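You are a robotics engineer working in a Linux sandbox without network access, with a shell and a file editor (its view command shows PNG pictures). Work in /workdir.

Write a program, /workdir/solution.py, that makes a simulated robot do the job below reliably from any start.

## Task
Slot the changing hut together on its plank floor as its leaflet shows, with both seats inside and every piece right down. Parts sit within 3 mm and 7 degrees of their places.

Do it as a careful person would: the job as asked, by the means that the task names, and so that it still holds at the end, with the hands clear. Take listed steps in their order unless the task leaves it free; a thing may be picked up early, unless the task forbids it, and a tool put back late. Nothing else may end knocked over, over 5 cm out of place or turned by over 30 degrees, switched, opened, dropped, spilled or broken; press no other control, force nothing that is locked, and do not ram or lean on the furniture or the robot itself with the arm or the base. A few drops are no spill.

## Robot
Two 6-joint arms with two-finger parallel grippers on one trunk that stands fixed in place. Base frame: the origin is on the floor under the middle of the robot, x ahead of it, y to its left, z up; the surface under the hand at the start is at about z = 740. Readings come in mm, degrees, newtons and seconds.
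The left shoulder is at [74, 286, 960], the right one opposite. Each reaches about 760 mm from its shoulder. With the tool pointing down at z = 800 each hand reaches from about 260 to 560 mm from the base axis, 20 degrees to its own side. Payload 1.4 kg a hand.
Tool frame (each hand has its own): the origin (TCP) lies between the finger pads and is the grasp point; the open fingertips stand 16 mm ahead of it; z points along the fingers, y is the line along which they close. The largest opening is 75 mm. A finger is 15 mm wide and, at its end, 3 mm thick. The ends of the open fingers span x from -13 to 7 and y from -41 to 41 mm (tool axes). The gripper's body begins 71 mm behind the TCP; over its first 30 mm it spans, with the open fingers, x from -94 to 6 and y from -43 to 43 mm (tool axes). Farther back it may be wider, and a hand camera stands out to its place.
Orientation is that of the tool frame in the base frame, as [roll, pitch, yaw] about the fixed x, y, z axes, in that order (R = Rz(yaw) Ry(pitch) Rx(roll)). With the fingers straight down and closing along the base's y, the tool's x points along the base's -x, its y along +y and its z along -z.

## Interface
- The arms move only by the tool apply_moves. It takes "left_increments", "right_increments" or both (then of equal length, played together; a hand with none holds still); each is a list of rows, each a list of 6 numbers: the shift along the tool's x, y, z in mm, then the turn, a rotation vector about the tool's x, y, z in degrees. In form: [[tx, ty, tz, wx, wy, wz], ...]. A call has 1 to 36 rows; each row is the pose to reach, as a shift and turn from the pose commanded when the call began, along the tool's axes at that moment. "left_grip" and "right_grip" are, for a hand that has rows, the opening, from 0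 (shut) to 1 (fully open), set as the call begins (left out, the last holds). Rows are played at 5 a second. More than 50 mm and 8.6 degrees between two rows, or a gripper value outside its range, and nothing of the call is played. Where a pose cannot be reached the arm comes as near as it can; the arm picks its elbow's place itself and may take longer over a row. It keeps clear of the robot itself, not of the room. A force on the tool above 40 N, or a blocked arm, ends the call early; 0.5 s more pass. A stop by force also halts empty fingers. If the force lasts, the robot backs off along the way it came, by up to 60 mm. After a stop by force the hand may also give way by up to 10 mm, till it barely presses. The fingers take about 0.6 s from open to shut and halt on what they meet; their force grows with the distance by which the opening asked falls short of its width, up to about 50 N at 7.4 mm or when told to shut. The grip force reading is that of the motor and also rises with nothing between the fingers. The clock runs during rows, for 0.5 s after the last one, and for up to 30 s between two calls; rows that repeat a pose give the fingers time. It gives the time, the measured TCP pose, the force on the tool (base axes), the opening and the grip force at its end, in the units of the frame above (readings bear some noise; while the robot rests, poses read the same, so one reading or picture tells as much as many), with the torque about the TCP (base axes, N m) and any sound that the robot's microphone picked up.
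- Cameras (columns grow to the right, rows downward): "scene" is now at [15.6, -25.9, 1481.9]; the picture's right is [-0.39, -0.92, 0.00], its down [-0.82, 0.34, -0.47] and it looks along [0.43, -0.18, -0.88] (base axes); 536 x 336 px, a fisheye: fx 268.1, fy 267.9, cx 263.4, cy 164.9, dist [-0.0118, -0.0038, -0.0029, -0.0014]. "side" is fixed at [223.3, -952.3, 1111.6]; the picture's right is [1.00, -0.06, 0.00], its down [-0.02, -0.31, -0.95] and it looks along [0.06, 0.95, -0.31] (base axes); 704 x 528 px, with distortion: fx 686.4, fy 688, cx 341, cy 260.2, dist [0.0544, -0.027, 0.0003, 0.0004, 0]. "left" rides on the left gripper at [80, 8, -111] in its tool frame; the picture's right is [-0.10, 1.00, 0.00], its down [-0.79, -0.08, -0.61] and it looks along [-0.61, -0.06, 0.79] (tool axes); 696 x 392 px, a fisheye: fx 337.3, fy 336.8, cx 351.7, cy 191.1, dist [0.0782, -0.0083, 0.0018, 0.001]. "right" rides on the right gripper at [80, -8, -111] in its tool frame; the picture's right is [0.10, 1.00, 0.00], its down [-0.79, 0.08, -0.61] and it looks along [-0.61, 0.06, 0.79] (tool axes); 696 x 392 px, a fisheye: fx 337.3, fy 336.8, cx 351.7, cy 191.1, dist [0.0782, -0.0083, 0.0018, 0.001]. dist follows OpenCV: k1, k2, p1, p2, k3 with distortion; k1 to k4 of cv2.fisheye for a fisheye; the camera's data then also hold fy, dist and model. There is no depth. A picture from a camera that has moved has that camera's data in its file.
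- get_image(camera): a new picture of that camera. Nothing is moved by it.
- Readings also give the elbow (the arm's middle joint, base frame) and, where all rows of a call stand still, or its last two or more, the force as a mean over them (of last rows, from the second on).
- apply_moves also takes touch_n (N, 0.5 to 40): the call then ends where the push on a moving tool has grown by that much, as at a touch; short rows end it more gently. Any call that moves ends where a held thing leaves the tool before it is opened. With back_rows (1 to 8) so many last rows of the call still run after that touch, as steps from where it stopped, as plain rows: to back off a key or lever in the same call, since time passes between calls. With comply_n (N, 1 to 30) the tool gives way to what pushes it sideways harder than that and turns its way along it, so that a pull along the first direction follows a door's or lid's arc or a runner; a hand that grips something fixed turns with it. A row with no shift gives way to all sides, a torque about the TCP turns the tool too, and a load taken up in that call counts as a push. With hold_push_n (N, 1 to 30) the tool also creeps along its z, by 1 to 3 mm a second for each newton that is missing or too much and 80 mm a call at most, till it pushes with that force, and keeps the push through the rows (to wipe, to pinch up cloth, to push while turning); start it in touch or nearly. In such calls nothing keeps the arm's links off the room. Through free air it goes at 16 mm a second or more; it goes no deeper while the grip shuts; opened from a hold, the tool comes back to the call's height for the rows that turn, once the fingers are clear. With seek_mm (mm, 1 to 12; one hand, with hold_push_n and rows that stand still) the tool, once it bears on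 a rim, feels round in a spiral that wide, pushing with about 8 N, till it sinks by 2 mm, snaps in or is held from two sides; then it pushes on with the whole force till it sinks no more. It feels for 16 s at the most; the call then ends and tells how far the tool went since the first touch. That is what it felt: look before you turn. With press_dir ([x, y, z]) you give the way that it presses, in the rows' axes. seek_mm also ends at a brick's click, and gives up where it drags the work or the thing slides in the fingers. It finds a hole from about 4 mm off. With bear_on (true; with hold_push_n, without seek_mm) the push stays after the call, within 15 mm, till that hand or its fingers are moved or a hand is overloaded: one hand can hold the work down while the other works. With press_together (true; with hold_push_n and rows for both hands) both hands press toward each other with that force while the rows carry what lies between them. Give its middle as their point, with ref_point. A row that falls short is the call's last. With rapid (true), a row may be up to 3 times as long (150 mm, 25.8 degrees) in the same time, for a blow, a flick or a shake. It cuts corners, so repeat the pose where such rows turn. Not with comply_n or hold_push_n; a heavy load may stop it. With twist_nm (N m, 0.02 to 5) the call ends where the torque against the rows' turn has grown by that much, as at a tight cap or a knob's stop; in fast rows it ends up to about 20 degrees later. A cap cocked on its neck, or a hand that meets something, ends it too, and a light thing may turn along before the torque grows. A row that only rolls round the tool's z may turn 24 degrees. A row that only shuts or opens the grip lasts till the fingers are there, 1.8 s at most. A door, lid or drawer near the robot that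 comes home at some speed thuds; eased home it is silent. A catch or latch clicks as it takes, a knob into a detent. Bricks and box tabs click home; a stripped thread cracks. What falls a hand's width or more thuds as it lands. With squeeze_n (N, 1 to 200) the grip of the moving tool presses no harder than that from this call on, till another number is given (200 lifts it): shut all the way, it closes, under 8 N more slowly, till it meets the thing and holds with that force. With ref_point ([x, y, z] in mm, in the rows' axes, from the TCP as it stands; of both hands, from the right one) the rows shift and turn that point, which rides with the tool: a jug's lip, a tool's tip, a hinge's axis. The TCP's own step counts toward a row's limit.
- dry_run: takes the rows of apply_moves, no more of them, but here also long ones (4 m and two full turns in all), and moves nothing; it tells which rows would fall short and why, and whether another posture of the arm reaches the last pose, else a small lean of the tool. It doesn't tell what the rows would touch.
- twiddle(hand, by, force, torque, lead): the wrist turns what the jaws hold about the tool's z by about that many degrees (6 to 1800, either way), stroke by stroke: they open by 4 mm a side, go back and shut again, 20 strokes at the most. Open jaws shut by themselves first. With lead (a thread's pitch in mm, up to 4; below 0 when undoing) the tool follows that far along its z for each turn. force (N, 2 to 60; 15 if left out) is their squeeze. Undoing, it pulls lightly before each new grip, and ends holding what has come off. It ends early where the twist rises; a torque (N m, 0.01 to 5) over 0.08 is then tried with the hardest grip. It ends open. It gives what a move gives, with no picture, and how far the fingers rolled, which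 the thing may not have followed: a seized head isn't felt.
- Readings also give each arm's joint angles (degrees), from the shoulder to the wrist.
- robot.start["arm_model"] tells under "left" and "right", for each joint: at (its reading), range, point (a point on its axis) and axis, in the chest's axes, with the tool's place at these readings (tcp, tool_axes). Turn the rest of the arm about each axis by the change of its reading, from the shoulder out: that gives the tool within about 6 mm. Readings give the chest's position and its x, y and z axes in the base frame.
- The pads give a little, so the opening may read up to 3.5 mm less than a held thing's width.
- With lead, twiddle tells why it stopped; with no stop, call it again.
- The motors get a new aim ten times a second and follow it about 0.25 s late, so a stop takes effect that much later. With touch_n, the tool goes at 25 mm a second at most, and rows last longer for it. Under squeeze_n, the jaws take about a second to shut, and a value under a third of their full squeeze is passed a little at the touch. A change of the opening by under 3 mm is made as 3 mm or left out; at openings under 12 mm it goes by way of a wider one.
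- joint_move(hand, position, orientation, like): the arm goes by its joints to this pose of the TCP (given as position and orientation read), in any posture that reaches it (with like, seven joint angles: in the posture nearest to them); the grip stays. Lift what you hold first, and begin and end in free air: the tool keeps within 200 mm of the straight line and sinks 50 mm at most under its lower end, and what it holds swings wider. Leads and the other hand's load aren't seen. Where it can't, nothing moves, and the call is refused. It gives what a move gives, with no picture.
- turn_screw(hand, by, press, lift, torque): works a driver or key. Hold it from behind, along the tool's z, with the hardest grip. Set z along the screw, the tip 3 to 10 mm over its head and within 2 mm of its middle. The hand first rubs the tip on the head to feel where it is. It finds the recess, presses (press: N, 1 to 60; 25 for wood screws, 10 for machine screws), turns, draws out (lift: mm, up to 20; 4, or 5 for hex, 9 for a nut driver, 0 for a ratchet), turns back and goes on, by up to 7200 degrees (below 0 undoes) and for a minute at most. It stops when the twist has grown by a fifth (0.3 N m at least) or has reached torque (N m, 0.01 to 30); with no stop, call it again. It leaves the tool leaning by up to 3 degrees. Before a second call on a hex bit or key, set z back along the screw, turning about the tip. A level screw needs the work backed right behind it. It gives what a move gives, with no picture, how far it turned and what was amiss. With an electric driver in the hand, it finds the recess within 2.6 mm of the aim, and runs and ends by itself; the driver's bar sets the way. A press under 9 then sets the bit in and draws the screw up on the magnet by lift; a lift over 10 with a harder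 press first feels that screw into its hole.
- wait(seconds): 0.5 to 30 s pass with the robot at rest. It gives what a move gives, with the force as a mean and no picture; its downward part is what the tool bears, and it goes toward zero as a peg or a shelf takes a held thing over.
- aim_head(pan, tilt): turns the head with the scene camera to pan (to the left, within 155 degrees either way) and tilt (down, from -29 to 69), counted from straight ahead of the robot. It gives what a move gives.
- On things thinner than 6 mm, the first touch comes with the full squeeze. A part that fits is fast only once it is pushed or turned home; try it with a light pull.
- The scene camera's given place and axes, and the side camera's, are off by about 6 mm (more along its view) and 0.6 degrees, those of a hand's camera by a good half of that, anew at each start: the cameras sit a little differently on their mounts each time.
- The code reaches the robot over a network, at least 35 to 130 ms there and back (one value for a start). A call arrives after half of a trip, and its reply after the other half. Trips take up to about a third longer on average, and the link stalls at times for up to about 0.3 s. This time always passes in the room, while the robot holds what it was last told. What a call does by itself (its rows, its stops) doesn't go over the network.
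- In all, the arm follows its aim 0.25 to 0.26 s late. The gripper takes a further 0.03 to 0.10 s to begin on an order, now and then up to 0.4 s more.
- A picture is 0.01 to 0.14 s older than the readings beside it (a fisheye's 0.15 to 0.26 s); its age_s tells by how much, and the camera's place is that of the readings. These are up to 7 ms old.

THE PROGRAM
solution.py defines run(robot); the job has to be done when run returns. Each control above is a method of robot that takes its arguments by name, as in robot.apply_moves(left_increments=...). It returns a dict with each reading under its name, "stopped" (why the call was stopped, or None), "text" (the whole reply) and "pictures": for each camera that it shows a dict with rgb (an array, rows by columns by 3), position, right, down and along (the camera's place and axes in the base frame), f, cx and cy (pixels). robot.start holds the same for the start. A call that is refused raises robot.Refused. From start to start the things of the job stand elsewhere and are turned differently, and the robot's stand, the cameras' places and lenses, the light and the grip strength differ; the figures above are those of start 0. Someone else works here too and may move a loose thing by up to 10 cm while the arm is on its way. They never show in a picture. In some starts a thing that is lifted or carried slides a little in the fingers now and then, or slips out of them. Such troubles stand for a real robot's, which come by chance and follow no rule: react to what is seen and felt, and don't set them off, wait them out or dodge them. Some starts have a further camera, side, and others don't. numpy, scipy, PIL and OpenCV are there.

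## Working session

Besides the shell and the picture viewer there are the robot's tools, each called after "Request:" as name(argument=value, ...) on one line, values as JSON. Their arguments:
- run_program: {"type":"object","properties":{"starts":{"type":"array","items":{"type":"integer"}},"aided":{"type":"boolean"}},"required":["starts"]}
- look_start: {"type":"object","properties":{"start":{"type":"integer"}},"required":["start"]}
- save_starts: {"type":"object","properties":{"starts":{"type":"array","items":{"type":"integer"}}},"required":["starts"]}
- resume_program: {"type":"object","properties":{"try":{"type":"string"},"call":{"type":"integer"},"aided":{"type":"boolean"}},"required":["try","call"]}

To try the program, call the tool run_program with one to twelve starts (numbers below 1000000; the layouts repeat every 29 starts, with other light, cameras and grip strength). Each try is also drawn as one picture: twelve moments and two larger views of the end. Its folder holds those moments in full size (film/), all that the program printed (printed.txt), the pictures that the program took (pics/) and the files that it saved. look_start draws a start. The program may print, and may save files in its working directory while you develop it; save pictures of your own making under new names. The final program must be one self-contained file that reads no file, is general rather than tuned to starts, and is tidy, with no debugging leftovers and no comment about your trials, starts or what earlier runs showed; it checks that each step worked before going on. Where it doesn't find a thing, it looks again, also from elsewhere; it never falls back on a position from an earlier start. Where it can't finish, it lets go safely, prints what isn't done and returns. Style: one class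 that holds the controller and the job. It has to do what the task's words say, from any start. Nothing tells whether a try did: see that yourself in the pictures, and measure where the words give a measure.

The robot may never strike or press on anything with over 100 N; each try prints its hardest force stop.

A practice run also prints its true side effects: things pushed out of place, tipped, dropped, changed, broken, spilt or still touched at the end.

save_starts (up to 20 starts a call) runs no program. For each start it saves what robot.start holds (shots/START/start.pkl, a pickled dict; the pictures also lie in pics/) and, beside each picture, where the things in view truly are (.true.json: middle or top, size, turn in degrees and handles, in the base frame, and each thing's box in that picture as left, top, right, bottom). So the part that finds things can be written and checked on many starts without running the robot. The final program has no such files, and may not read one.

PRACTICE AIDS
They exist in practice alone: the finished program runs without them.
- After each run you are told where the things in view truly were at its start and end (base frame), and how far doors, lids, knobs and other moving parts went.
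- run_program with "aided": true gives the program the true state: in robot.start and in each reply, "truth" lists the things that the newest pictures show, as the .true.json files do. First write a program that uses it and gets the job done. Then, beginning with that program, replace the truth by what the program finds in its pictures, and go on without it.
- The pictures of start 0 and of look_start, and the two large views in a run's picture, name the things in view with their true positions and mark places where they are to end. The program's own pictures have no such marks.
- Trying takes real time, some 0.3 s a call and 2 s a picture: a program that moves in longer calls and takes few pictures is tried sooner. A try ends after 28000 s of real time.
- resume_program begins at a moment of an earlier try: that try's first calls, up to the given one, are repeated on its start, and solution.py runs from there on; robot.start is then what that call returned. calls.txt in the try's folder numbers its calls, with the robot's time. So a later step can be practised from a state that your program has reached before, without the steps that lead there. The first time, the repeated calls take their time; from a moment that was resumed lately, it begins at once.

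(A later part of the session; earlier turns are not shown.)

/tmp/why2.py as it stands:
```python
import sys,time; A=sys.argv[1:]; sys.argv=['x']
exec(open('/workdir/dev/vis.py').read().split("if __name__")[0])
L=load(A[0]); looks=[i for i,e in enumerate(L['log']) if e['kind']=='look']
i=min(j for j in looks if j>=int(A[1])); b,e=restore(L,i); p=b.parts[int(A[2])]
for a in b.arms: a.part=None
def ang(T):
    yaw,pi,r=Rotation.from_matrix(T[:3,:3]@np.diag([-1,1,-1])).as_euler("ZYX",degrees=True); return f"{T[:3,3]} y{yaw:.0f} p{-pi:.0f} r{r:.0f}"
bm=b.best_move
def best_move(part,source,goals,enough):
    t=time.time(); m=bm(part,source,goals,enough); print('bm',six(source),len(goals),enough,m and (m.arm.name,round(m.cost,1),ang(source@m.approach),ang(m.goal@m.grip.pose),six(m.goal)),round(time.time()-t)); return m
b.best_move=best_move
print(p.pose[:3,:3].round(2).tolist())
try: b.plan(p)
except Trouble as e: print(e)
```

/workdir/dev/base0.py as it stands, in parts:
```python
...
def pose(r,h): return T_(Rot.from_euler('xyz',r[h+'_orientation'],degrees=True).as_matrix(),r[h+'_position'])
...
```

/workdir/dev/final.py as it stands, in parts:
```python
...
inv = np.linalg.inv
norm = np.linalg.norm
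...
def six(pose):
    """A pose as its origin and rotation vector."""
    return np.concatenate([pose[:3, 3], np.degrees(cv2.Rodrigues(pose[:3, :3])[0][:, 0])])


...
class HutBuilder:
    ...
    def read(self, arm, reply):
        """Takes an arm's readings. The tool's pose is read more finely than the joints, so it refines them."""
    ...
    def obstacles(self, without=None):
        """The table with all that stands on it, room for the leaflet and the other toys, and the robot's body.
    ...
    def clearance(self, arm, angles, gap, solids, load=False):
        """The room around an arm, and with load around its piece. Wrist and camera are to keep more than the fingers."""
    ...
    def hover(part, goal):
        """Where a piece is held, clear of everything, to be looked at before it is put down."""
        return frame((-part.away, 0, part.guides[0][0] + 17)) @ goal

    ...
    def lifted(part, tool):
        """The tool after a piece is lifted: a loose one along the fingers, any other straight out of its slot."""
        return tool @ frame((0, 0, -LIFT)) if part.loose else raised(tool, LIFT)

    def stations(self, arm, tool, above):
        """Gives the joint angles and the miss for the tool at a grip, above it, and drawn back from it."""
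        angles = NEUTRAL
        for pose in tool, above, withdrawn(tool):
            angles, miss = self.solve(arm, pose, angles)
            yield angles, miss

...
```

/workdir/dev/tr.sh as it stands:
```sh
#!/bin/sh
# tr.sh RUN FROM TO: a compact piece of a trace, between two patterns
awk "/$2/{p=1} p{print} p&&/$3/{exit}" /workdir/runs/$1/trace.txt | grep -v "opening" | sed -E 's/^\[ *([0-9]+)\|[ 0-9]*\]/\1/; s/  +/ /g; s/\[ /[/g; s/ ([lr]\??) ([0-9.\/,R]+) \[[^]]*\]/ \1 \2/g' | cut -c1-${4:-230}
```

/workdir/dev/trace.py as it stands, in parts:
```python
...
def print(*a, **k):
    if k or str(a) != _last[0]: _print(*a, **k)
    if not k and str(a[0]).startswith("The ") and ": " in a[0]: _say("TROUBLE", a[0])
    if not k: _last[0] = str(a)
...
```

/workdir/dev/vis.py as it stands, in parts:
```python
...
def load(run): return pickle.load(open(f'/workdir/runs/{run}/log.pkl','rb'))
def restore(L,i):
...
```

```bash
cd /workdir; cat > /tmp/why3.py <<'E'
import sys; A=sys.argv[1:]; sys.argv=['x']
exec(open('/workdir/dev/vis.py').read().split("if __name__")[0])
L=load(A[0]); looks=[i for i,e in enumerate(L['log']) if e['kind']=='look']
i=min(j for j in looks if j>=int(A[1])); b,e=restore(L,i); p=b.parts[int(A[2])]
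for a in b.arms: a.part=None
print(p.name,six(p.pose),'base',six(inv(b.base)))
sol=b.obstacles(p)
for arm in b.arms:
    out=[]
    for g in p.grips:
        tool=p.pose@g.pose; goal=p.goals[0]
        st=list(b.stations(arm,tool,b.lifted(p,tool)))+list(b.stations(arm,goal@g.pose,b.hover(p,goal)@g.pose))
        ms=[(round(norm(m[:3])),round(norm(m[3:]),1)) for a,m in st]; rs=[round(b.clearance(arm,a,g.width+12,sol),1) for a,m in st]
        if max(m[0] for m in ms)<1 and ms[0][1]<20 and ms[3][1]<10:
            yaw,pi,r=Rotation.from_matrix(g.pose[:3,:3]@np.diag([-1,1,-1])).as_euler("ZYX",degrees=True)
            out.append((min(rs),g.pose[[0,2],3],round(yaw),round(-pi),[float(m[1]) for m in ms],[float(r) for r in rs],st[0][0].round(),st[3][0].round()))
    print(arm.name)
    for o in sorted(out,key=lambda o:-o[0])[:9]: print('  ',*o)
E
grep -n "look#" runs/016_start40/trace.txt | awk -F: '$1>212' | head -1 | cut -c1-60; python3 /tmp/why3.py 016_start40 222 8;  python3 /tmp/why2.py 016_start38 41 2; dev/tr.sh 016_start37 "PLAN.*purple" "DONE purple" 200 | head -24
```

```text
221:[  682|1297]   look#225 c267 l 0.99/299,0.97/751 [-0.1 -
purple door [-55.0 220.0  -2.0   0.0   0.0   0.0] base [357.4  70.7 766.4  -0.1  -0.1   0.4]
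left
   -1.2 [-11.0  52.0] 0 20 [0.0, 0.0, 0.0, 0.0, 0.0, 0.0] [11.1, 31.5, -1.0, -1.2, 17.7, 33.9] [  2.0  -1.0 149.0  13.0  90.0   2.0] [ 49.0  28.0 108.0  30.0 104.0  47.0]
   -1.6 [-12.0  57.0] 0 20 [0.0, 0.0, 0.0, 0.0, 0.0, 0.0] [16.1, 30.5, -1.6, 1.2, 21.3, 37.5] [  3.0  -3.0 148.0  15.0  90.0   2.0] [ 49.0  28.0 107.0  31.0 104.0  47.0]
   -2.5 [-7.0 48.0] 0 20 [0.0, 0.0, 0.0, 0.0, 0.0, 0.0] [7.1, 31.7, 14.9, -2.5, 13.7, 29.9] [  2.0   0.0 148.0  12.0  90.0   2.0] [ 48.0  29.0 107.0  30.0 104.0  47.0]
   -2.5 [-12.0  57.0] 0 10 [0.0, 0.0, 0.0, 0.0, 0.0, 0.0] [25.8, 34.3, 38.5, -2.5, 18.8, 32.1] [  2.0   6.0 139.0  26.0  90.0   2.0] [46.0 33.0 99.0 41.0 96.0 45.0]
   -2.5 [-16.0  55.0] 0 10 [0.0, 0.0, 0.0, 0.0, 0.0, 0.0] [24.5, 34.2, 34.5, -2.5, 20.4, 32.6] [  2.0   5.0 140.0  26.0  90.0   2.0] [ 46.0  33.0 100.0  41.0  96.0  46.0]
   -2.8 [ 0.0 46.0] 0 20 [0.0, 0.0, 0.0, 0.0, 0.0, 0.0] [5.1, 30.7, 21.9, -2.8, 7.6, 25.3] [  2.0   2.0 147.0  11.0  90.0   2.0] [ 48.0  30.0 106.0  30.0 103.0  46.0]
   -3.3 [-7.0 48.0] 0 10 [0.0, 0.0, 0.0, 0.0, 0.0, 0.0] [22.5, 32.2, 38.1, -3.3, 10.5, 23.6] [  2.0   8.0 138.0  24.0  90.0   2.0] [45.0 35.0 99.0 40.0 96.0 45.0]
   -3.3 [-11.0  52.0] 0 10 [0.0, 0.0, 0.0, 0.0, 0.0, 0.0] [23.9, 33.1, 38.7, -3.3, 16.1, 27.6] [  2.0   7.0 139.0  25.0  90.0   2.0] [46.0 34.0 99.0 40.0 96.0 45.0]
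   -3.7 [ 0.0 46.0] 0 10 [0.0, 0.0, 0.0, 0.0, 0.0, 0.0] [22.5, 31.5, 37.7, -3.7, 5.2, 20.1] [  2.0  10.0 137.0  24.0  90.0   2.0] [45.0 36.0 97.0 40.0 96.0 44.0]
right
   9.0 [-11.0  52.0] 180 -10 [18.8, 19.8, 20.7, 5.4, 3.6, 4.2] [9.0, 15.8, 21.0, 12.2, 26.0, 32.1] [  76.0   76.0   27.0   53.0   99.0 -113.0] [  62.0   31.0  107.0   36.0  101.0 -115.0]
   8.8 [-12.0  57.0] 180 -10 [18.9, 20.0, 21.0, 5.3, 3.5, 4.1] [8.8, 16.9, 23.2, 13.2, 27.0, 33.1] [  76.0   75.0   27.0   53.0   99.0 -113.0] [  62.0   30.0  106.0   36.0  101.0 -115.0]
   8.3 [-7.0 48.0] 180 -10 [19.0, 19.9, 20.7, 5.8, 4.1, 4.7] [10.1, 17.7, 20.3, 8.3, 22.6, 26.5] [  75.0   76.0   27.0   52.0   99.0 -113.0] [  62.0   32.0  106.0   35.0  101.0 -115.0]
   6.4 [-16.0  55.0] 180 -10 [18.6, 19.7, 20.7, 4.8, 3.0, 3.6] [6.4, 14.2, 21.8, 17.1, 26.8, 37.2] [  76.0   75.0   27.0   53.0   99.0 -112.0] [  63.0   30.0  107.0   36.0  101.0 -115.0]
   3.8 [ 0.0 46.0] 180 -10 [19.3, 20.2, 21.0, 6.7, 4.9, 5.6] [8.5, 20.9, 23.7, 3.8, 16.1, 20.8] [  74.0   77.0   27.0   51.0   99.0 -114.0] [  61.0   33.0  105.0   35.0  101.0 -115.0]
   3.5 [ 0.0 46.0] 180 -20 [16.6, 17.4, 17.6, 4.4, 2.5, 1.9] [5.1, 11.3, 9.8, 3.5, 13.6, 24.7] [  77.0   78.0   27.0   50.0  109.0 -114.0] [  64.0   32.0  111.0   26.0  109.0 -115.0]
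   -2.5 [-12.0  57.0] 180 -20 [16.3, 17.2, 17.7, 2.9, 1.0, 0.3] [-2.5, 8.3, 8.1, 10.6, 21.9, 30.3] [  78.0   77.0   27.0   52.0  109.0 -113.0] [  65.0   29.0  113.0   28.0  109.0 -115.0]
   -2.9 [-7.0 48.0] 180 -20 [16.3, 17.1, 17.4, 3.5, 1.6, 1.0] [-2.9000000953674316, 8.1, 6.8, 7.6, 20.5, 29.0] [  77.0   78.0   27.0   50.0  109.0 -114.0] [  65.0   31.0  112.0   26.0  109.0 -115.0]
   -4.2 [-11.0  52.0] 180 -20 [16.3, 17.1, 17.5, 3.0, 1.1, 0.4] [-4.199999809265137, 7.0, 7.5, 9.6, 22.7, 28.5] [  78.0   77.0   27.0   51.0  109.0 -113.0] [  65.0   30.0  113.0   27.0  109.0 -115.0]
[[0.14, -0.09, -0.99], [0.99, 0.01, 0.14], [0.0, -1.0, 0.09]]
bm [-183.6 -180.2  -11.8  -68.9  -60.1   65.5] 2 0 None 1
bm [-183.6 -180.2  -11.8  -68.9  -60.1   65.5] 108 12 None 2
bm [-183.6 -180.2  -11.8  -68.9  -60.1   65.5] 72 12 ('right', np.float64(6.9), '[-207.2 -176.9   -3.9] y-8 p-20 r0', '[-155.7  -48.1   -0.1] y-30 p-20 r-0', array([-135.0,  -60.0,   -8.0,  -76.5,  -44.2,   48.2])) 1
bm [-135.0  -60.0   -8.0  -76.5  -44.2   48.2] 110 99 None 1
bm [-183.6 -180.2  -11.8  -68.9  -60.1   65.5] 71 12 ('right', np.float64(6.9), '[-207.2 -176.9   -3.9] y-8 p-20 r0', '[-158.8  -60.0   -0.1] y-0 p-20 r-0', array([-135.0,  -60.0,   -8.0,  -65.6,  -65.6,   71.6])) 1
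bm [-135.0  -60.0   -8.0  -65.6  -65.6   71.6] 110 99 None 1
bm [-183.6 -180.2  -11.8  -68.9  -60.1   65.5] 70 12 ('right', np.float64(6.9), '[-207.2 -176.9   -3.9] y-8 p-20 r0', '[-155.7  -71.9   -0.1] y30 p-20 r0', array([-135.0,  -60.0,   -8.0,  -49.7,  -86.1,   93.9])) 1
bm [-135.0  -60.0   -8.0  -49.7  -86.1   93.9] 110 99 None 1
bm [-183.6 -180.2  -11.8  -68.9  -60.1   65.5] 69 12 ('right', np.float64(6.9), '[-207.2 -176.9   -3.9] y-8 p-20 r0', '[-155.7   71.9   -0.1] y-30 p-20 r-0', array([-135.0,   60.0,   -8.0,  -76.5,  -44.2,   48.2])) 1
bm [-135.0   60.0   -8.0  -76.5  -44.2   48.2] 110 99 None 1
no hand can take it to its place
1005 PLAN c424 purple door right final=True cost 3.0 w3 from [-62.0 220.0 46.0] y180 p-20 r0 to [-39.7 -46.5 48.0] y176 p-20 r0 (1.0s)
1008 route right -> [-82.6 219.7 102.3] y-178 p-25 r-15 top 140 (0.1s)
1014 look#336 c427 r 0.88/275,0.83/751 | 1.00/66 moved [0.4 -0.2 -0.0 -1.4 0.4 0.1] togoal [-39.5 264.9 -2.0 -1.4 0.4 3.8]
1018 glide c428 e26 off [0.4 1.4 1.3] F [1.7 4.4 0.5]
1022 shake c429 e29 off [-1.1 -5.3 -15.4] F [1.0 5.8 -2.1]
1026 shake c430 e27 off [-0.5 -1.4 -5.1] F [2.2 6.8 -0.9]
1029 shut c431 gap 6.0
1034 glide c434 e39 off [0.0 -1.6 -6.7] F [-1.3 -4.4 -1.6]
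1034 TROUBLE The purple door: the fingers missed it.
1034 FIND purple door
1036 route right -> [-92.5 -507.7 274.3] y-35 p23 r-2 top 277 (0.3s)
1046 route left -> [-64.6 211.8 178.7] y-0 p-10 r0 top 282 (0.1s)
1050 look#348 c439 l 0.97/424,0.97/504 | 0.92/37 moved [1.3 0.3 0.4 6.6 0.6 -0.1] togoal [-38.8 265.0 -1.7 5.2 1.2 3.8]
1050 PLAN c439 purple door left final=True cost 2.5 w3 from [-68.4 215.0 53.4] y-2 p19 r6 to [-48.3 -45.8 55.0] y-4 p20 r0 (1.3s)
1053 route left -> [-87.9 209.8 109.9] y-2 p19 r6 top 179 (0.1s)
1056 look#351 c442 l 0.99/218,0.98/676 | 0.75/59 moved [-0.0 0.1 -0.0 1.1 -0.0 -0.3] togoal [-39.1 264.7 -1.7 6.4 1.2 3.5]
1060 glide c443 e146 off [-2.3 0.0 -1.3] F [-0.6 -0.5 0.8]
1064 shake c444 e145 off [0.0 -1.8 -0.1] F [0.5 -0.1 -0.3]
1066 shut c445 gap 2.4
1069 glide c447 e142 off [-1.1 -0.7 -1.5] F [2.5 -0.3 -1.7] togoal [-40.7 264.0 24.7 6.4 1.7 4.3]
1069 route left -> [-62.9 -45.4 81.9] y-4 p20 r-0 top 289 (0.4s)
1075 vantage [-76.2 -250.2 161.3] y80 p40 r-0 (2.0s)
1084 look#360 c452 r 1.00/214,0.98/194 l 1.00/429,0.95/1200 | 0.85/94 inhand [-0.6 0.3 0.1 -0.1 -0.6 -0.1] togoal [-12.5 0.4 25.8 0.2 -0.2 0.4]
1088 glide c453 e108 off [-0.3 0.2 -0.9] F [-1.5 0.8 -0.4] togoal [-0.3 0.1 14.1 -0.1 -0.0 -0.2]
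```

```bash
cd /workdir; ls; wc -l dev/src/*; cat dev/build.sh; cat dev/src/00_head* dev/src/05_kit* dev/src/07_pieces*
```

```text
dev
pics
runs
shots
solution.py
start0
  118 dev/src/00_head.py
  209 dev/src/05_kit.py
   76 dev/src/07_pieces.py
  242 dev/src/10_job.py
  194 dev/src/15_arms.py
  207 dev/src/17_plan.py
  245 dev/src/20_vision.py
  208 dev/src/25_seeing.py
    3 dev/src/90_run.py
 1502 total
#!/bin/sh
# build.sh [dev]: concatenates the sources
cd /workdir
cat dev/src/*.py > dev/final.py
if [ "$1" = dev ]; then cat dev/final.py dev/trace.py $2 > solution.py; elif [ "$1" = final ]; then cp dev/final.py solution.py; fi
"""Slots the changing hut together on its plank floor.

The program carries a drawing of the kit. It renders that drawing for a camera
and fits the edges to the picture, which gives the true place of the hand and of
each piece. Lengths are in mm and angles in degrees. Poses are 4 x 4 matrices in
the work board's frame (origin in the middle of the plank floor's top as it lies at
first, x to its back, z up) unless they are called readings, which are in the
robot's base frame.
"""
from contextlib import contextmanager, suppress
from itertools import product
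from types import SimpleNamespace as Record

import cv2
import numpy as np
from scipy.spatial import ConvexHull
from scipy.spatial.distance import cdist
from scipy.spatial.transform import Rotation

inv = np.linalg.inv
norm = np.linalg.norm

JOINTS = [0, 1, 3, 4, 5, 6]                         # the readings that belong to real joints
FRICTION = np.array([.45, .33, .9, .75, .8, .74])   # how far each joint trails its command
DRAG = np.array([0, .115, 0, .3, 0, 0])             # and how much further for each unit of its load
NEUTRAL = np.array([20., 20, 95, 60, 90, 0])
PARKED = np.array([-35., -15, 105, 65, 90, 0])
SAME = np.eye(4)
LIFT = 28                                           # how far a piece is lifted before it is carried


class Trouble(Exception):
    """A step did not work, and the piece has to be tried again."""


# ------------------------------------------------------------------- poses

def frame(at=(0, 0, 0), turn=(0, 0, 0)):
    """The pose with this origin and this rotation vector."""
    pose = np.eye(4)
    pose[:3, :3] = cv2.Rodrigues(np.radians(np.asarray(turn, float)))[0]
    pose[:3, 3] = at
    return pose


def six(pose):
    """A pose as its origin and rotation vector."""
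    return np.concatenate([pose[:3, 3], np.degrees(cv2.Rodrigues(pose[:3, :3])[0][:, 0])])


def difference(pose, other):
    """The shift and turn that lead from one pose to the other, along the board's axes."""
    step = six(other @ inv(pose))
    step[:3] = other[:3, 3] - pose[:3, 3]
    return step


def displaced(pose, step):
    """The pose after a shift and turn along the board's axes."""
    return frame(pose[:3, 3] + step[:3], step[3:]) @ frame(-pose[:3, 3]) @ pose


def nudged(pose, step):
    """The pose after a shift and turn along its own axes."""
    return pose @ frame(step[:3], step[3:])


def raised(pose, height):
    return frame((0, 0, height)) @ pose


def withdrawn(tool):
    return tool @ frame((0, 0, -60))


def apply(pose, points):
    return np.asarray(points) @ pose[:3, :3].T + pose[:3, 3]


def flat(x, y, z, yaw=0):
    return frame((x, y, z), (0, 0, yaw))


def between(path, marks, places):
    """The rows of a path, which lie at these marks, interpolated at other places."""
    return np.stack([np.interp(places, marks, column) for column in np.transpose(path)], 1)


def cross(a, b):
    return a[..., [1, 2, 0]] * b[..., [2, 0, 1]] - a[..., [2, 0, 1]] * b[..., [1, 2, 0]]


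def twists(axes, points, at):
    """The shift and turn at a place for one degree about each axis, as columns."""
    return np.vstack([np.radians(cross(axes, at - points)).T, axes.T])


def hand_pose(at, yaw=0, pitch=0, roll=0):
    """A tool pointing down, then rolled, pitched forward and yawed."""
    return frame(at, (0, 0, yaw)) @ frame(turn=(0, -pitch, 0)) @ frame(turn=(roll, 0, 0)) @ frame(turn=(0, 180, 0))


def project(lens, points):
    """Pixels of points that are given in a fisheye camera's frame."""
    radius = np.hypot(points[..., 0], points[..., 1]) + 1e-9
    angle = np.arctan2(radius, points[..., 2])
    scale = angle * np.polyval(lens.poly, np.minimum(angle, 1.4) ** 2) / radius
    return points[..., :2] * scale[..., None] * lens.focal + lens.centre


def unproject(lens, pixels):
    """Rays with z = 1 through pixels of a fisheye camera."""
    plane = (np.asarray(pixels, float) - lens.centre) / lens.focal
    radius = norm(plane, axis=-1) + 1e-9
    angles = np.linspace(0, 1.4, 3000)
    angle = np.interp(radius, angles * np.polyval(lens.poly, angles ** 2), angles)
    return np.concatenate([plane * (np.tan(angle) / radius)[..., None], np.ones_like(radius)[..., None]], -1)


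# ------------------------------------------------------------------ shapes

WOOD, PLANK, SEAM, TABLE = (210, 170, 110), (215, 180, 115), (165, 130, 80), (205, 160, 105)
GREY, CREAM, WHITE, BLACK = (190, 193, 188), (220, 208, 182), (228, 222, 215), (42, 42, 42)
TEAL, YELLOW, NAVY, GREEN = (45, 145, 128), (245, 180, 30), (28, 38, 50), (45, 110, 40)
PINK, PURPLE, RED, ORANGE = (215, 95, 135), (130, 70, 170), (195, 38, 32), (240, 115, 40)
SLOT_WALL, SLOT_BED = (60, 42, 22), (110, 88, 55)
PALETTE = [WOOD, TABLE, GREY, CREAM, BLACK, TEAL, YELLOW, GREEN, PINK, PURPLE, RED, ORANGE]

GROUND = [(-900, 900, -1200, 1200, -90, -22, TABLE), (-180, 140, -360, 360, -22, -16, GREY),
          (-150, 120, 145, 335, -16, -2, WOOD), (55, 128, -340, -150, -16, -2, WOOD)]
BEAM = (-80, 161, -435, 435, 790, 860)              # the robot's shoulder beam, shoulders and mast, in its base frame
TRUNK = [BEAM, (20, 105, 255, 345, 860, 1000), (20, 105, -345, -255, 860, 1000), (-120, 15, -75, 75, 860, 1600)]


def face(corners, colour, outward):
    """A convex face. With no colour it is an opening in what was drawn before."""
    corners = np.array(corners, float)
    normal = np.cross(corners, np.roll(corners, -1, 0)).sum(0)
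    if norm(normal) < 1e-6:
        return []
    if normal @ outward < 0:
        corners, normal = corners[::-1], -normal
    return [(corners, normal / norm(normal), colour)]


def tube(ring, other, colour, sign=1):
    """The faces between two convex rings; with sign -1 they are seen from inside."""
    ring, other = np.array(ring, float), np.array(other, float)
    middle = (ring.mean(0) + other.mean(0)) / 2
    quads = [np.array([ring[i - 1], ring[i], other[i], other[i - 1]]) for i in range(len(ring))]
    return [f for quad in quads for f in face(quad, colour, sign * (quad.mean(0) - middle))]


def solid(ring, other, colour):
    along = np.mean(other, 0) - np.mean(ring, 0)
    return tube(ring, other, colour) + face(ring, colour, -along) + face(other, colour, along)


def oblong(x0, x1, y0, y1, z):
    return [(x0, y0, z), (x1, y0, z), (x1, y1, z), (x0, y1, z)]


def box(x0, x1, y0, y1, z0, z1, colour):
    return solid(oblong(x0, x1, y0, y1, z0), oblong(x0, x1, y0, y1, z1), colour)


def circle(x, y, z, radius, count=16):
    return [(x + radius * np.cos(a), y + radius * np.sin(a), z) for a in np.arange(count) * 2 * np.pi / count]


def pit(mouth, throat, depth):
    """A blind hole whose mouth narrows to its throat."""
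    bed = np.array(throat) * (1, 1, 0) + (0, 0, mouth[0][2] - depth)
    return (face(mouth, None, (0, 0, 1)) + tube(mouth, throat, WOOD, -1) + tube(throat, bed, SLOT_WALL, -1)
            + face(bed, SLOT_BED, (0, 0, 1)))


def slot(x, y, z, size_x, size_y, lead=1.2, depth=11):
    a, b = size_x / 2, size_y / 2
    return pit(oblong(x - a - lead, x + a + lead, y - b - lead, y + b + lead, z),
               oblong(x - a, x + a, y - b, y + b, z - 2), depth)


def round_hole(x, y, z, radius, depth):
    return pit(circle(x, y, z, radius + 1.2), circle(x, y, z - 2, radius), depth)


def plate(bottom, top, colours, rim, stripe=1000):
    """A 3 mm plate in the x-z plane, from the right halves of its lower and upper outline."""
    bottom, top = (np.array([(-x, z) for x, z in half[::-1]] + half, float) for half in (bottom, top))
    cuts = [x for x in (np.arange(-9, 9) + .5) * stripe if abs(x) < top[-1, 0]]
    cuts = np.unique(np.round(np.r_[bottom[:, 0], top[:, 0], cuts], 3))
    faces = []
    for a, b in zip(cuts, cuts[1:]):
        corners = [(x, np.interp(x + inward, *line.T)) for x, inward, line in
                   ((a, 1e-4, bottom), (b, -1e-4, bottom), (b, -1e-4, top), (a, 1e-4, top))]
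        colour = colours[round((a + b) / 2 / stripe) % len(colours)]
        for side in (-1, 1):
            faces += face([(x, 1.5 * side, z) for x, z in corners], colour, (0, side, 0))
    outline = np.vstack([bottom, top[::-1]])
    for (x0, z0), (x1, z1) in zip(outline, np.roll(outline, -1, 0)):
        faces += face([(x0, -1.5, z0), (x1, -1.5, z1), (x1, 1.5, z1), (x0, 1.5, z0)], rim, (z1 - z0, 0, x0 - x1))
    return faces


def painted(corners, colour, layer):
    """A patch of paint on both sides of a plate; corners are (x, z, ...)."""
    return [f for side in (-1, 1)
            for f in face([(c[0], side * (1.5 + .02 * layer), c[1]) for c in corners], colour, (0, side, 0))]


def porthole(z, radius, ring):
    return painted(circle(0, z, 0, ring), CREAM, 1) + painted(circle(0, z, 0, radius), NAVY, 2)


def tab(half, width):
    return [(half - 2, -10), (half, -7), (half, 0), (width, 0)]


def gable_faces():
    top = [(0, 108), (36, 83.1), (38.2, 72), (38.2, 38), (41.8, 38), (41.8, 72), (44, 77.5), (52, 72)]
    return plate(tab(25, 52), top, (CREAM, TEAL), CREAM, 10.4) + porthole(70, 8.2, 11)


def wall_faces(colours, doorway):
    notch = [(-4.5, 0), (-1.9, 7), (-1.9, 38), (1.9, 38), (1.9, 7), (4.5, 0)]
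    bottom = notch[3:] + doorway + [(70 + x, z) for x, z in notch] + [(83, 0)]
    return plate(bottom, [(83, 76)], colours, CREAM, 10.4)


def door_faces(colour):
    return (plate(tab(11, 16), [(16, 56)], (colour,), CREAM) + porthole(42, 6, 8)
            + painted(oblong(-12, 12, 4, 25.5, 0), CREAM, 1) + painted(oblong(-11.2, 11.2, 4.8, 24.7, 0), colour, 2))


def fence_faces():
    top = [(x + dx, z) for x in (0, 12, 24) for dx, z in ((-4, 19), (-4, 28), (0, 34), (4, 28), (4, 19))]
    return plate(tab(18, 28), top[2:-1], (CREAM,), CREAM)


def seat_faces():
    return box(-18, 18, -8, 8, 0, 24, WOOD) + box(-23, 23, -10, 10, 24, 28, ORANGE)


def roof_faces():
    faces = box(-75, 75, -7, 7, 45, 61, WHITE) + round_hole(0, 0, 61, 3.3, 14)
    for side in (-1, 1):
        section = [(0, 42.5), (side * 61.3, 0), (side * 63, 2.5), (0, 46.1)]
        faces += solid([(-88, y, z) for y, z in section], [(88, y, z) for y, z in section], RED)
        end = [(0, 42.5), (-26, 24.5), (26, 24.5)]
        faces += solid([(side * 73, y, z) for y, z in end], [(side * 76, y, z) for y, z in end], RED)
    return faces


def flag_faces():
    pennant = [(3, 44), (30, 53), (3, 62)]
    return (solid(circle(0, 0, 0, 3, 10), circle(0, 0, 62, 3, 10), WOOD)
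            + solid([(x, -.5, z) for x, z in pennant], [(x, .5, z) for x, z in pennant], GREEN))


def floor_faces():
    faces = box(-95, 95, -110, 110, -16, 0, PLANK)
    for x in range(-84, 85, 12):
        faces += face(oblong(x - .3, x + .3, -110, 110, .02), SEAM, (0, 0, 1))
    for side in (-1, 1):
        faces += (slot(30, 70 * side, 0, 50.6, 3.6) + slot(-31, 53 * side, 0, 22.6, 3.6)
                  + slot(-83, 72 * side, 0, 3.6, 36.6) + slot(50, 35 * side, 0, 16.6, 36.6))
    return faces + slot(30, 0, 0, 50.6, 3.6)


def board_faces():
    """The work board with its two racks."""
    slots = ([(60, y, 50.6, 3.6) for y in (170, 220, 270)] + [(-55, y, 22.6, 3.6) for y in (170, 220)]
             + [(-135, y, 3.6, 36.6) for y in (180, 270)] + [(x, -245, 3.6, 167) for x in (68, 115)])
    return ([f for *extent, colour in GROUND[1:] for f in box(*extent, colour)]
            + [f for x, y, *size in slots for f in slot(x, y, -2, *size)] + round_hole(-55, 290, -2, 3.3, 13))


def finger_faces(side):
    """One finger in the tool's frame, with its pad at y = 0."""
    sections = [(16, -6, 0, 3), (8, -14, 0, 3.8), (-14, -36, 1.5, 8.5), (-47, -90, 5, 23), (-61, -94, 4, 24.5)]
    rings = [oblong(back, 6, side * inner, side * outer, z) for z, back, inner, outer in sections]
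    return [f for a, b in zip(rings, rings[1:]) for f in solid(a, b, BLACK)]


def palm_blocks():
    """The gripper's body, the wrist and the hand camera in the tool's frame."""
    return [box(-94, 6, -52, 52, -90, -61, BLACK), box(-74, -14, -30, 30, -205, -90, BLACK),
            box(-14, 76, -10, 10, -128, -120, BLACK), box(74, 104, -22, 22, -138, -104, BLACK)]


def hull(points):
    """The planes of the convex hull of points."""
    return np.unique(ConvexHull(np.reshape(points, (-1, 3))).equations.round(4), axis=0)


def block(x0, x1, y0, y1, z0, z1):
    return hull(list(product((x0, x1), (y0, y1), (z0, z1))))


def skin(faces, spacing):
    """Points all over the faces."""
    points = []
    for corners, _, _ in faces:
        for triangle in (corners[[0, i - 1, i]] for i in range(2, len(corners))):
            count = int(2 * np.ptp(triangle, axis=0).max() / spacing) + 1
            a, b = np.tril_indices(count + 1)
            points.append(np.stack([count - a, a - b, b], 1) @ triangle / count)
    points = np.vstack(points)
    points = points[np.argsort(-norm(points - points.mean(0), axis=1))]
    return points[np.unique(np.floor(points / spacing), axis=0, return_index=True)[1]]


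def shape(faces):
    """Faces packed for drawing."""
    rims = [(c[:, None] + (np.roll(c, -1, 0) - c)[:, None] * np.arange(4)[:, None] / 4).reshape(-1, 3)
            for c, _, _ in faces]
    return Record(rims=np.vstack(rims), starts=np.cumsum([0] + [len(r) for r in rims]),
                  normals=np.array([n for _, n, _ in faces]), opening=[c is None for _, _, c in faces],
                  colours=np.array([c or BLACK for _, _, c in faces], float), planes=hull(np.vstack(rims)))


def body(mesh, pose, weight=0., masks=False):
    """A thing in the drawing. Its edges count with weight; one that masks hides the edges near its outline."""
    return Record(shape=mesh, pose=pose, weight=weight, masks=masks, score=0, count=0)


# ------------------------------------------------------------------ pieces

def grips_at(spots, width, best_pitch):
    """Ways to hold a piece across its y at these (x, z, cost), from either end and at many pitches."""
    return [Record(pose=hand_pose((x, 0, z), yaw, pitch), width=width, cost=cost + abs(pitch - best_pitch) / 15)
            for (x, z, cost), yaw, pitch in product(spots, (0, 180), range(-30, 71, 10))]


def seat_grips():
    """A seat is held across its top or, which also serves for a tipped one, by the ends of its top."""
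    lengthwise = [Record(pose=hand_pose((0, 0, 26), yaw, pitch) @ frame((0, 0, -back)), width=46,
                         cost=1 + back / 6 + min(abs(pitch - 10), 45) / 15)
                  for yaw, pitch, back in product((90, -90), range(-115, 116, 5), (6, 11, 15))
                  if back < 15 or abs(pitch) > 55]
    return grips_at([(0, 31, 0), (-14, 31, 1), (14, 31, 1)], 20, 10) + lengthwise


def piece(name, faces, colour, start, goals=(), grips=(), guides=(), **more):
    """A piece of the kit, with the poses in which it is in its place (goals).

    Each of its guides is something that it has to slip into or over: the heights over its place at which it meets
    it and is through, and how far to feel for it along x and y.
    """
    part = body(shape(faces), start)
    vars(part).update(dict(
        name=name, colour=colour, goals=goals, grips=grips, guides=guides, skin=skin(faces, 6), troubles=[],
        seen=start is not None,
        loose=start is None,    # no slot holds it
        lies=[],                # the ways it may rest when loose
        stops=[],               # places where it may wait for the other hand or for a new grip, the better kinds first
        host=None,              # the piece whose top it goes into
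        trust=.2,               # the weight of its edges when a hand's place is found
        away=0,                 # how far in front of its place it is held first
        give=1.5,               # how far it may be tilted as it goes in
        swivel=.4,              # how far it may be turned out of the plane of the pads
        slack=2.6), **more)     # how far beside its place it may end
    part.feet = part.skin[part.skin[:, 2] < part.skin[:, 2].min() + 1]
    return part


def leaflet_steps():
    """The pieces in the order of the leaflet, with their places in the racks and in the hut."""
    floor = piece("plank floor", floor_faces(), PLANK, SAME, trust=1)
    floor_slot = [(10, 5, 1.5, 3.5)]
    tipped = [frame((0, 0, 8), (turn, 0, 0)) for turn in (85, -85)]
    leaning = [frame((0, 0, abs(lean) / 7), (lean, 0, 0)) for lean in (0, 12, -12)]
    spots = list(product([(-45, 0, 0), (-135, -60, -16), (-135, 60, -16)], range(0, 360, 30)))
    seats = [piece("seat", seat_faces(), ORANGE, None, [flat(50, y, -11, yaw) for yaw in (90, -90)], seat_grips(),
                   [(11, 5, 3, 3)], lies=[SAME] + tipped,
                   stops=[[flat(*at, yaw) @ lie for at, yaw in spots for lie in lies] for lies in (leaning, tipped)])
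             for y in (35, -35)]
    gables = [piece("gable", gable_faces(), TEAL, flat(60, 220 + 50 * i, -2), [flat(30, 70 * i, 0)],
                    grips_at([(0, 90, 0), (15, 80, 1), (-15, 80, 1)], 3, 10), floor_slot,
                    stops=[[flat(30, 70 * j, 0) for j in range(i + 1, 2)]]) for i in (-1, 0, 1)]
    along = [(x, z, abs(x) / 25 + (z - 66) / 6) for x in range(-70, 71, 10) for z in (66, 73, 80)]
    walls = [piece(name, wall_faces(colours, doorway), colours[1], flat(rack, -245, -13, 90), [flat(x, 0, 0, 90)],
                   grips_at(along, 3, 10), [(83, 68, 0, 3.5), (38, 30, 12, 0)], give=6)
             for name, colours, doorway, rack, x in (
                 ("plain wall", (CREAM, TEAL), [], 115, 70),
                 ("doorway wall", (WHITE, YELLOW), [(19, 0), (19, 58), (51, 58), (51, 0)], 68, -10))]
    corner = [(0, 46, 0), (-7, 48, .3), (-11, 52, .8), (-12, 57, 1.5), (-16, 55, 2.5)]
    doors = [piece(name, door_faces(colour), colour, flat(-55, rack, -2), [flat(-31, y, 0)], grips_at(corner, 3, 20),
                   floor_slot, away=15, stops=[[flat(-31, -y, 0)]] * (y < 0))
             for name, colour, rack, y in (("purple door", PURPLE, 220, -53), ("pink door", PINK, 170, 53))]
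    fences = [piece("fence", fence_faces(), CREAM, flat(-135, rack, -2, 90), [flat(-83, y, 0, 90)],
                    grips_at([(0, 24, 0)], 3, 10), floor_slot, stops=[[flat(-83, -y, 0, 90)]] * (y < 0))
              for rack, y in ((180, -72), (270, 72))]
    roof = piece("roof", roof_faces(), RED, None, [flat(30, .7, 65.5, yaw) for yaw in (90, -90)],
                 grips_at([(x, 61.5, abs(x) / 20) for x in range(-60, 61, 20)], 14, 10), [(19, 11, 6, 0)],
                 lies=[SAME], trust=1, give=3, slack=1.8)
    flag = piece("flag", flag_faces(), GREEN, flat(-55, 290, -14.5, 90) @ frame(turn=(0, 4, 0)), [flat(30, 0, 114, -90)],
                 grips_at([(0, 38, 0), (0, 48, 1)], 6, 20), [(13, 6, 3, 3)], host=roof, swivel=2,
                 stops=[[flat(-55, 290, -14.5, -90)], [flat(30, 0, 114, turn - 90) for turn in (40, -40, 80, -80)]])
    return [floor] + seats + gables + walls + doors + fences + [roof, flag]
```

```bash
cd /workdir; cat dev/src/10_job*
```

```text
class HutBuilder:
    """The controller for both arms, and the job."""

    def __init__(self, robot):
        self.robot = robot
        self.lenses = {}
        self.base = flat(-435, 30, -762)                # the robot's base frame; a guess until the board is found
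        self.board, self.beam = body(shape(board_faces()), SAME), body(shape(box(*BEAM, BLACK)), self.base, masks=True)
        self.finger = {side: shape(finger_faces(side)) for side in (-1, 1)}
        self.finger_skin = {side: skin(finger_faces(side), 4) for side in (-1, 1)}
        self.palm, self.palm_skin = [shape(faces) for faces in palm_blocks()], skin(sum(palm_blocks(), []), 10)
        self.parts = leaflet_steps()
        self.floor, *self.steps = self.parts
        self.arms = [self.arm_of(name) for name in ("left", "right")]

    # ------------------------------------------------------------- the job

    def build(self):
        """Goes through the leaflet, and once more for any piece that a later one has disturbed."""
        try:
            self.get_bearings()
            for part in self.steps * 2:
                self.install(part)
        except Trouble as trouble:
            print(f"Stopped: {trouble}.")
        for arm in self.arms:
            with suppress(Trouble):
                self.travel(arm, PARKED)
        undone = [part.name for part in self.steps if not self.sits(part)]
        print(f"Not in place: {', '.join(undone)}." if undone else "The hut is built.")

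    def get_bearings(self):
        """Finds the work board, and how each hand and its camera truly lie."""
        for arm in self.arms:
            self.follow(arm, list(np.linspace(arm.aim, PARKED, 20)), 28)
        self.find_board()
        for arm, y in zip(self.arms, (130, -130)):
            self.update(arm)
            mounted = found = False
            for angles in self.lookouts(arm, np.array([-60, y, 0]), np.sign(y) * np.array([-20, -50, 0]), (10, 30)):
                self.travel(arm, angles)
                mounted = mounted or self.find_camera(arm)
                found = mounted and self.look([arm])[0].found
                if found:
                    break
            if not found:
                raise Trouble(f"the {arm.name} hand's camera does not show the work board")

    def install(self, part):
        """Takes one piece to its place in the hut, unless it sits there, and tries again after any trouble."""
        move = None
        for _ in range(16):
            try:
                if self.sits(part) and not self.holder(part):
                    return
                lost = [p for p in self.parts if not p.seen and not self.holder(p)]
                if lost:
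                    self.find(lost[0])
                elif self.holder(part):
                    self.put(move)
                else:
                    move = self.plan(part)
                    self.pick(move)
                    self.put(move)
            except Trouble as trouble:
                print(f"The {part.name}: {trouble}.")
                part.troubles.append(str(trouble))
                hopeless = part.troubles.count(str(trouble)) >= 4
                if move:
                    self.recover(move, hopeless or len(part.troubles) % 2 == 0)
                if hopeless:
                    break
        if self.holder(part):
            self.recover(move, True)
        if not self.sits(part):
            raise Trouble(f"the {part.name} would not go in")

    def holder(self, part):
        return next((arm for arm in self.arms if arm.part is part), None)

    def recover(self, move, put_back):
        """Counts a trouble against the grip, feels whether the piece is still held, and may return it to where it was."""
        arm, part = move.arm, move.part
        move.grip.cost += 1.5
        with suppress(Trouble):
            if arm.part:
                self.fingers(arm, 0)
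                if arm.gap < .8:
                    arm.part, part.seen = None, False
            if arm.part and put_back:
                self.put(Record(arm=arm, part=part, grip=move.grip, goal=move.source))
        with suppress(Trouble):
            if arm.part and put_back:
                self.let_go(move)

    def pick(self, move):
        """Takes hold of the piece and lifts it."""
        arm, part, grip = move.arm, move.part, move.grip
        self.fingers(arm, self.opening(arm, part, grip, move.postures[0]))
        self.travel(arm, move.postures[2])
        self.look([arm], part, (3, 3, 1.5, 1, 1, 3) if part.loose else (.3, .3, .3, 1.5, part.swivel, part.swivel))
        if part.loose and not part.seen or norm(difference(move.source, part.pose)) > 12:
            raise Trouble("it is no longer where it was seen")
        self.reach(arm, part.pose @ move.approach)
        askew = norm(difference(part.pose @ move.approach, arm.tool)[3:]) > 4 and not part.loose
        self.fingers(arm, 0, squeeze_n=12 if askew else 200)
        if not max(.8, grip.width - 4) < arm.gap < grip.width + 2:
            part.seen = False
            self.let_go(move)
            raise Trouble("the fingers missed it")
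        arm.part, arm.hold = part, self.squared(inv(arm.tool) @ part.pose, inv(grip.pose))
        if not self.over(part, move.goal):
            self.lift(arm, self.lifted(part, arm.tool))
        if askew:
            self.fingers(arm, 0, squeeze_n=200)

    @staticmethod
    def squared(hold, planned):
        """How a piece lies in the hand once the pads have pressed it into their middle plane."""
        step = difference(planned, hold)
        return displaced(planned, step * (1, 0, 1, 0, 1, 0))

    def lift(self, arm, goal):
        """Raises the tool from where it truly is to the goal, and wiggles it if its piece sticks."""
        self.relax(arm)
        self.glide(arm, goal)
        for more in 0, 6, 12, 18:
            if arm.tool[2, 3] > goal[2, 3] - 10:
                return
            self.shake(arm, [arm.aim, self.solve(arm, raised(goal, more), arm.aim)[0]], 2)
        raise Trouble("it sticks")

    @staticmethod
    def over(part, goal):
        """Whether a piece is so near its place that it can be brought there in a straight line."""
        miss = difference(goal, part.pose)
        return norm(miss[:2]) < 25 and norm(miss[3:]) < 15

    @staticmethod
    def miss(part, goal):
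        """How far a piece's feet are beside their place, and how far the highest is over it."""
        misses = apply(part.pose, part.feet) - apply(goal, part.feet)
        return Record(beside=norm(misses[:, :2].mean(0)), height=misses[:, 2].max())

    @contextmanager
    def watched(self, move):
        """Has the free hand look on, if there is room for it, and gives the hands whose cameras see the work."""
        watcher, path = self.other(move.arm), self.way_to_watch(move)
        if path is None:
            yield [move.arm]
            return
        try:
            self.fingers(watcher, 75)
            self.follow(watcher, path, 28)
            yield [watcher, move.arm]
        finally:
            self.follow(watcher, path[np.abs(np.array(path) - watcher.aim).max(1).argmin()::-1], 28)

    def put(self, move):
        """Carries the piece over its place, sinks it home, lets go and looks how it sits."""
        arm, part, goal = move.arm, move.part, move.goal
        final = any(goal is place for place in part.goals)
        if not self.over(part, goal):
            posture = self.solve(arm, goal, NEUTRAL, arm.hold)[0]
            self.travel(arm, self.solve(arm, self.hover(part, goal), posture, arm.hold)[0])
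        with self.watched(move) as eyes:
            self.check_hold(eyes, part)
            if not self.floor.seen:
                raise Trouble("the plank floor has moved")
            self.sink(arm, goal, eyes)
            self.let_go(move)
            part.loose = bool(part.lies) and not final
            if part.host and final:
                self.look(eyes, part.host, (1, 1, 1, .5, .5, .5))
            self.look(eyes, part, (1, 1, 1.5, 2, 2, 1.5))
        if final and not self.sits(part):
            raise Trouble("it does not sit right")

    def check_hold(self, eyes, part, improve=True):
        """Finds how the piece lies in the fingers."""
        for scale in 1, 3:
            self.look(eyes, part, (3 * scale, .5, 3 * scale, part.swivel, 2.5 * scale, part.swivel), improve)
            if part.seen:
                return

    def sink(self, arm, goal, eyes):
        """Works the held piece through each of its guides, feeling for one that it has missed, and presses it home."""
        part = arm.part

        def work(places, swings):
            path = [arm.aim]
            for x, y, z in places:
                path.append(self.solve(arm, raised(goal @ frame((x, y, 0)), z), path[-1], arm.hold)[0])
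            self.shake(arm, path, swings)

        def press(height, swings):
            work([(0, 0, height)], swings)
            self.check_hold(eyes, part, False)
            return self.miss(part, goal)

        miss = self.miss(part, goal)
        for top, through, *sway in part.guides:
            for attempt in range(7):
                if miss.height < through and miss.beside < 6:
                    break
                if miss.height < top + 3:
                    self.lift(arm, raised(arm.tool, top + 5 - miss.height))
                if attempt == 6:
                    self.glide(arm, self.hover(part, goal), arm.hold)
                    raise Trouble("it does not slip in")
                self.glide(arm, raised(goal, top + 5), arm.hold)
                if attempt:
                    self.check_hold(eyes, part)
                    turns = np.linspace(0, 2 * np.pi, 17)[1:, None] * (1, 2) * (-1) ** attempt
                    work(np.c_[sway * np.sin(turns), np.linspace(top - 1, top - 9, 16)], 12)
                miss = press(through - 10, 2 if attempt else 4)
        for depth in 6, 6, 9, 12:
            if miss.height < 1.5:
                break
            before, miss = miss, press(max(miss.height - 30, -depth), 4)
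            if before.height - .4 < miss.height < 2.6:
                break
        for _ in range(4):
            if miss.beside > part.slack - .7:
                miss = press(.5, 2)

    def let_go(self, move):
        """Eases the arm, opens the fingers and draws them straight back."""
        arm = move.arm
        self.relax(arm)
        self.fingers(arm, self.opening(arm, move.part, move.grip, arm.angles), squeeze_n=200)
        arm.part = None
        self.glide(arm, withdrawn(arm.tool))

    def sits(self, part):
        """Whether a piece was seen right down in its place. In its slot it may lean by as much as the slot lets it."""
        for goal in part.goals * part.seen:
            miss, turn = self.miss(part, goal), difference(goal, part.pose)[3:]
            if miss.beside < part.slack and abs(miss.height) < 3 and norm(turn[:2]) < 7.5 and abs(turn[2]) < 4.5:
                return True
        return False
```

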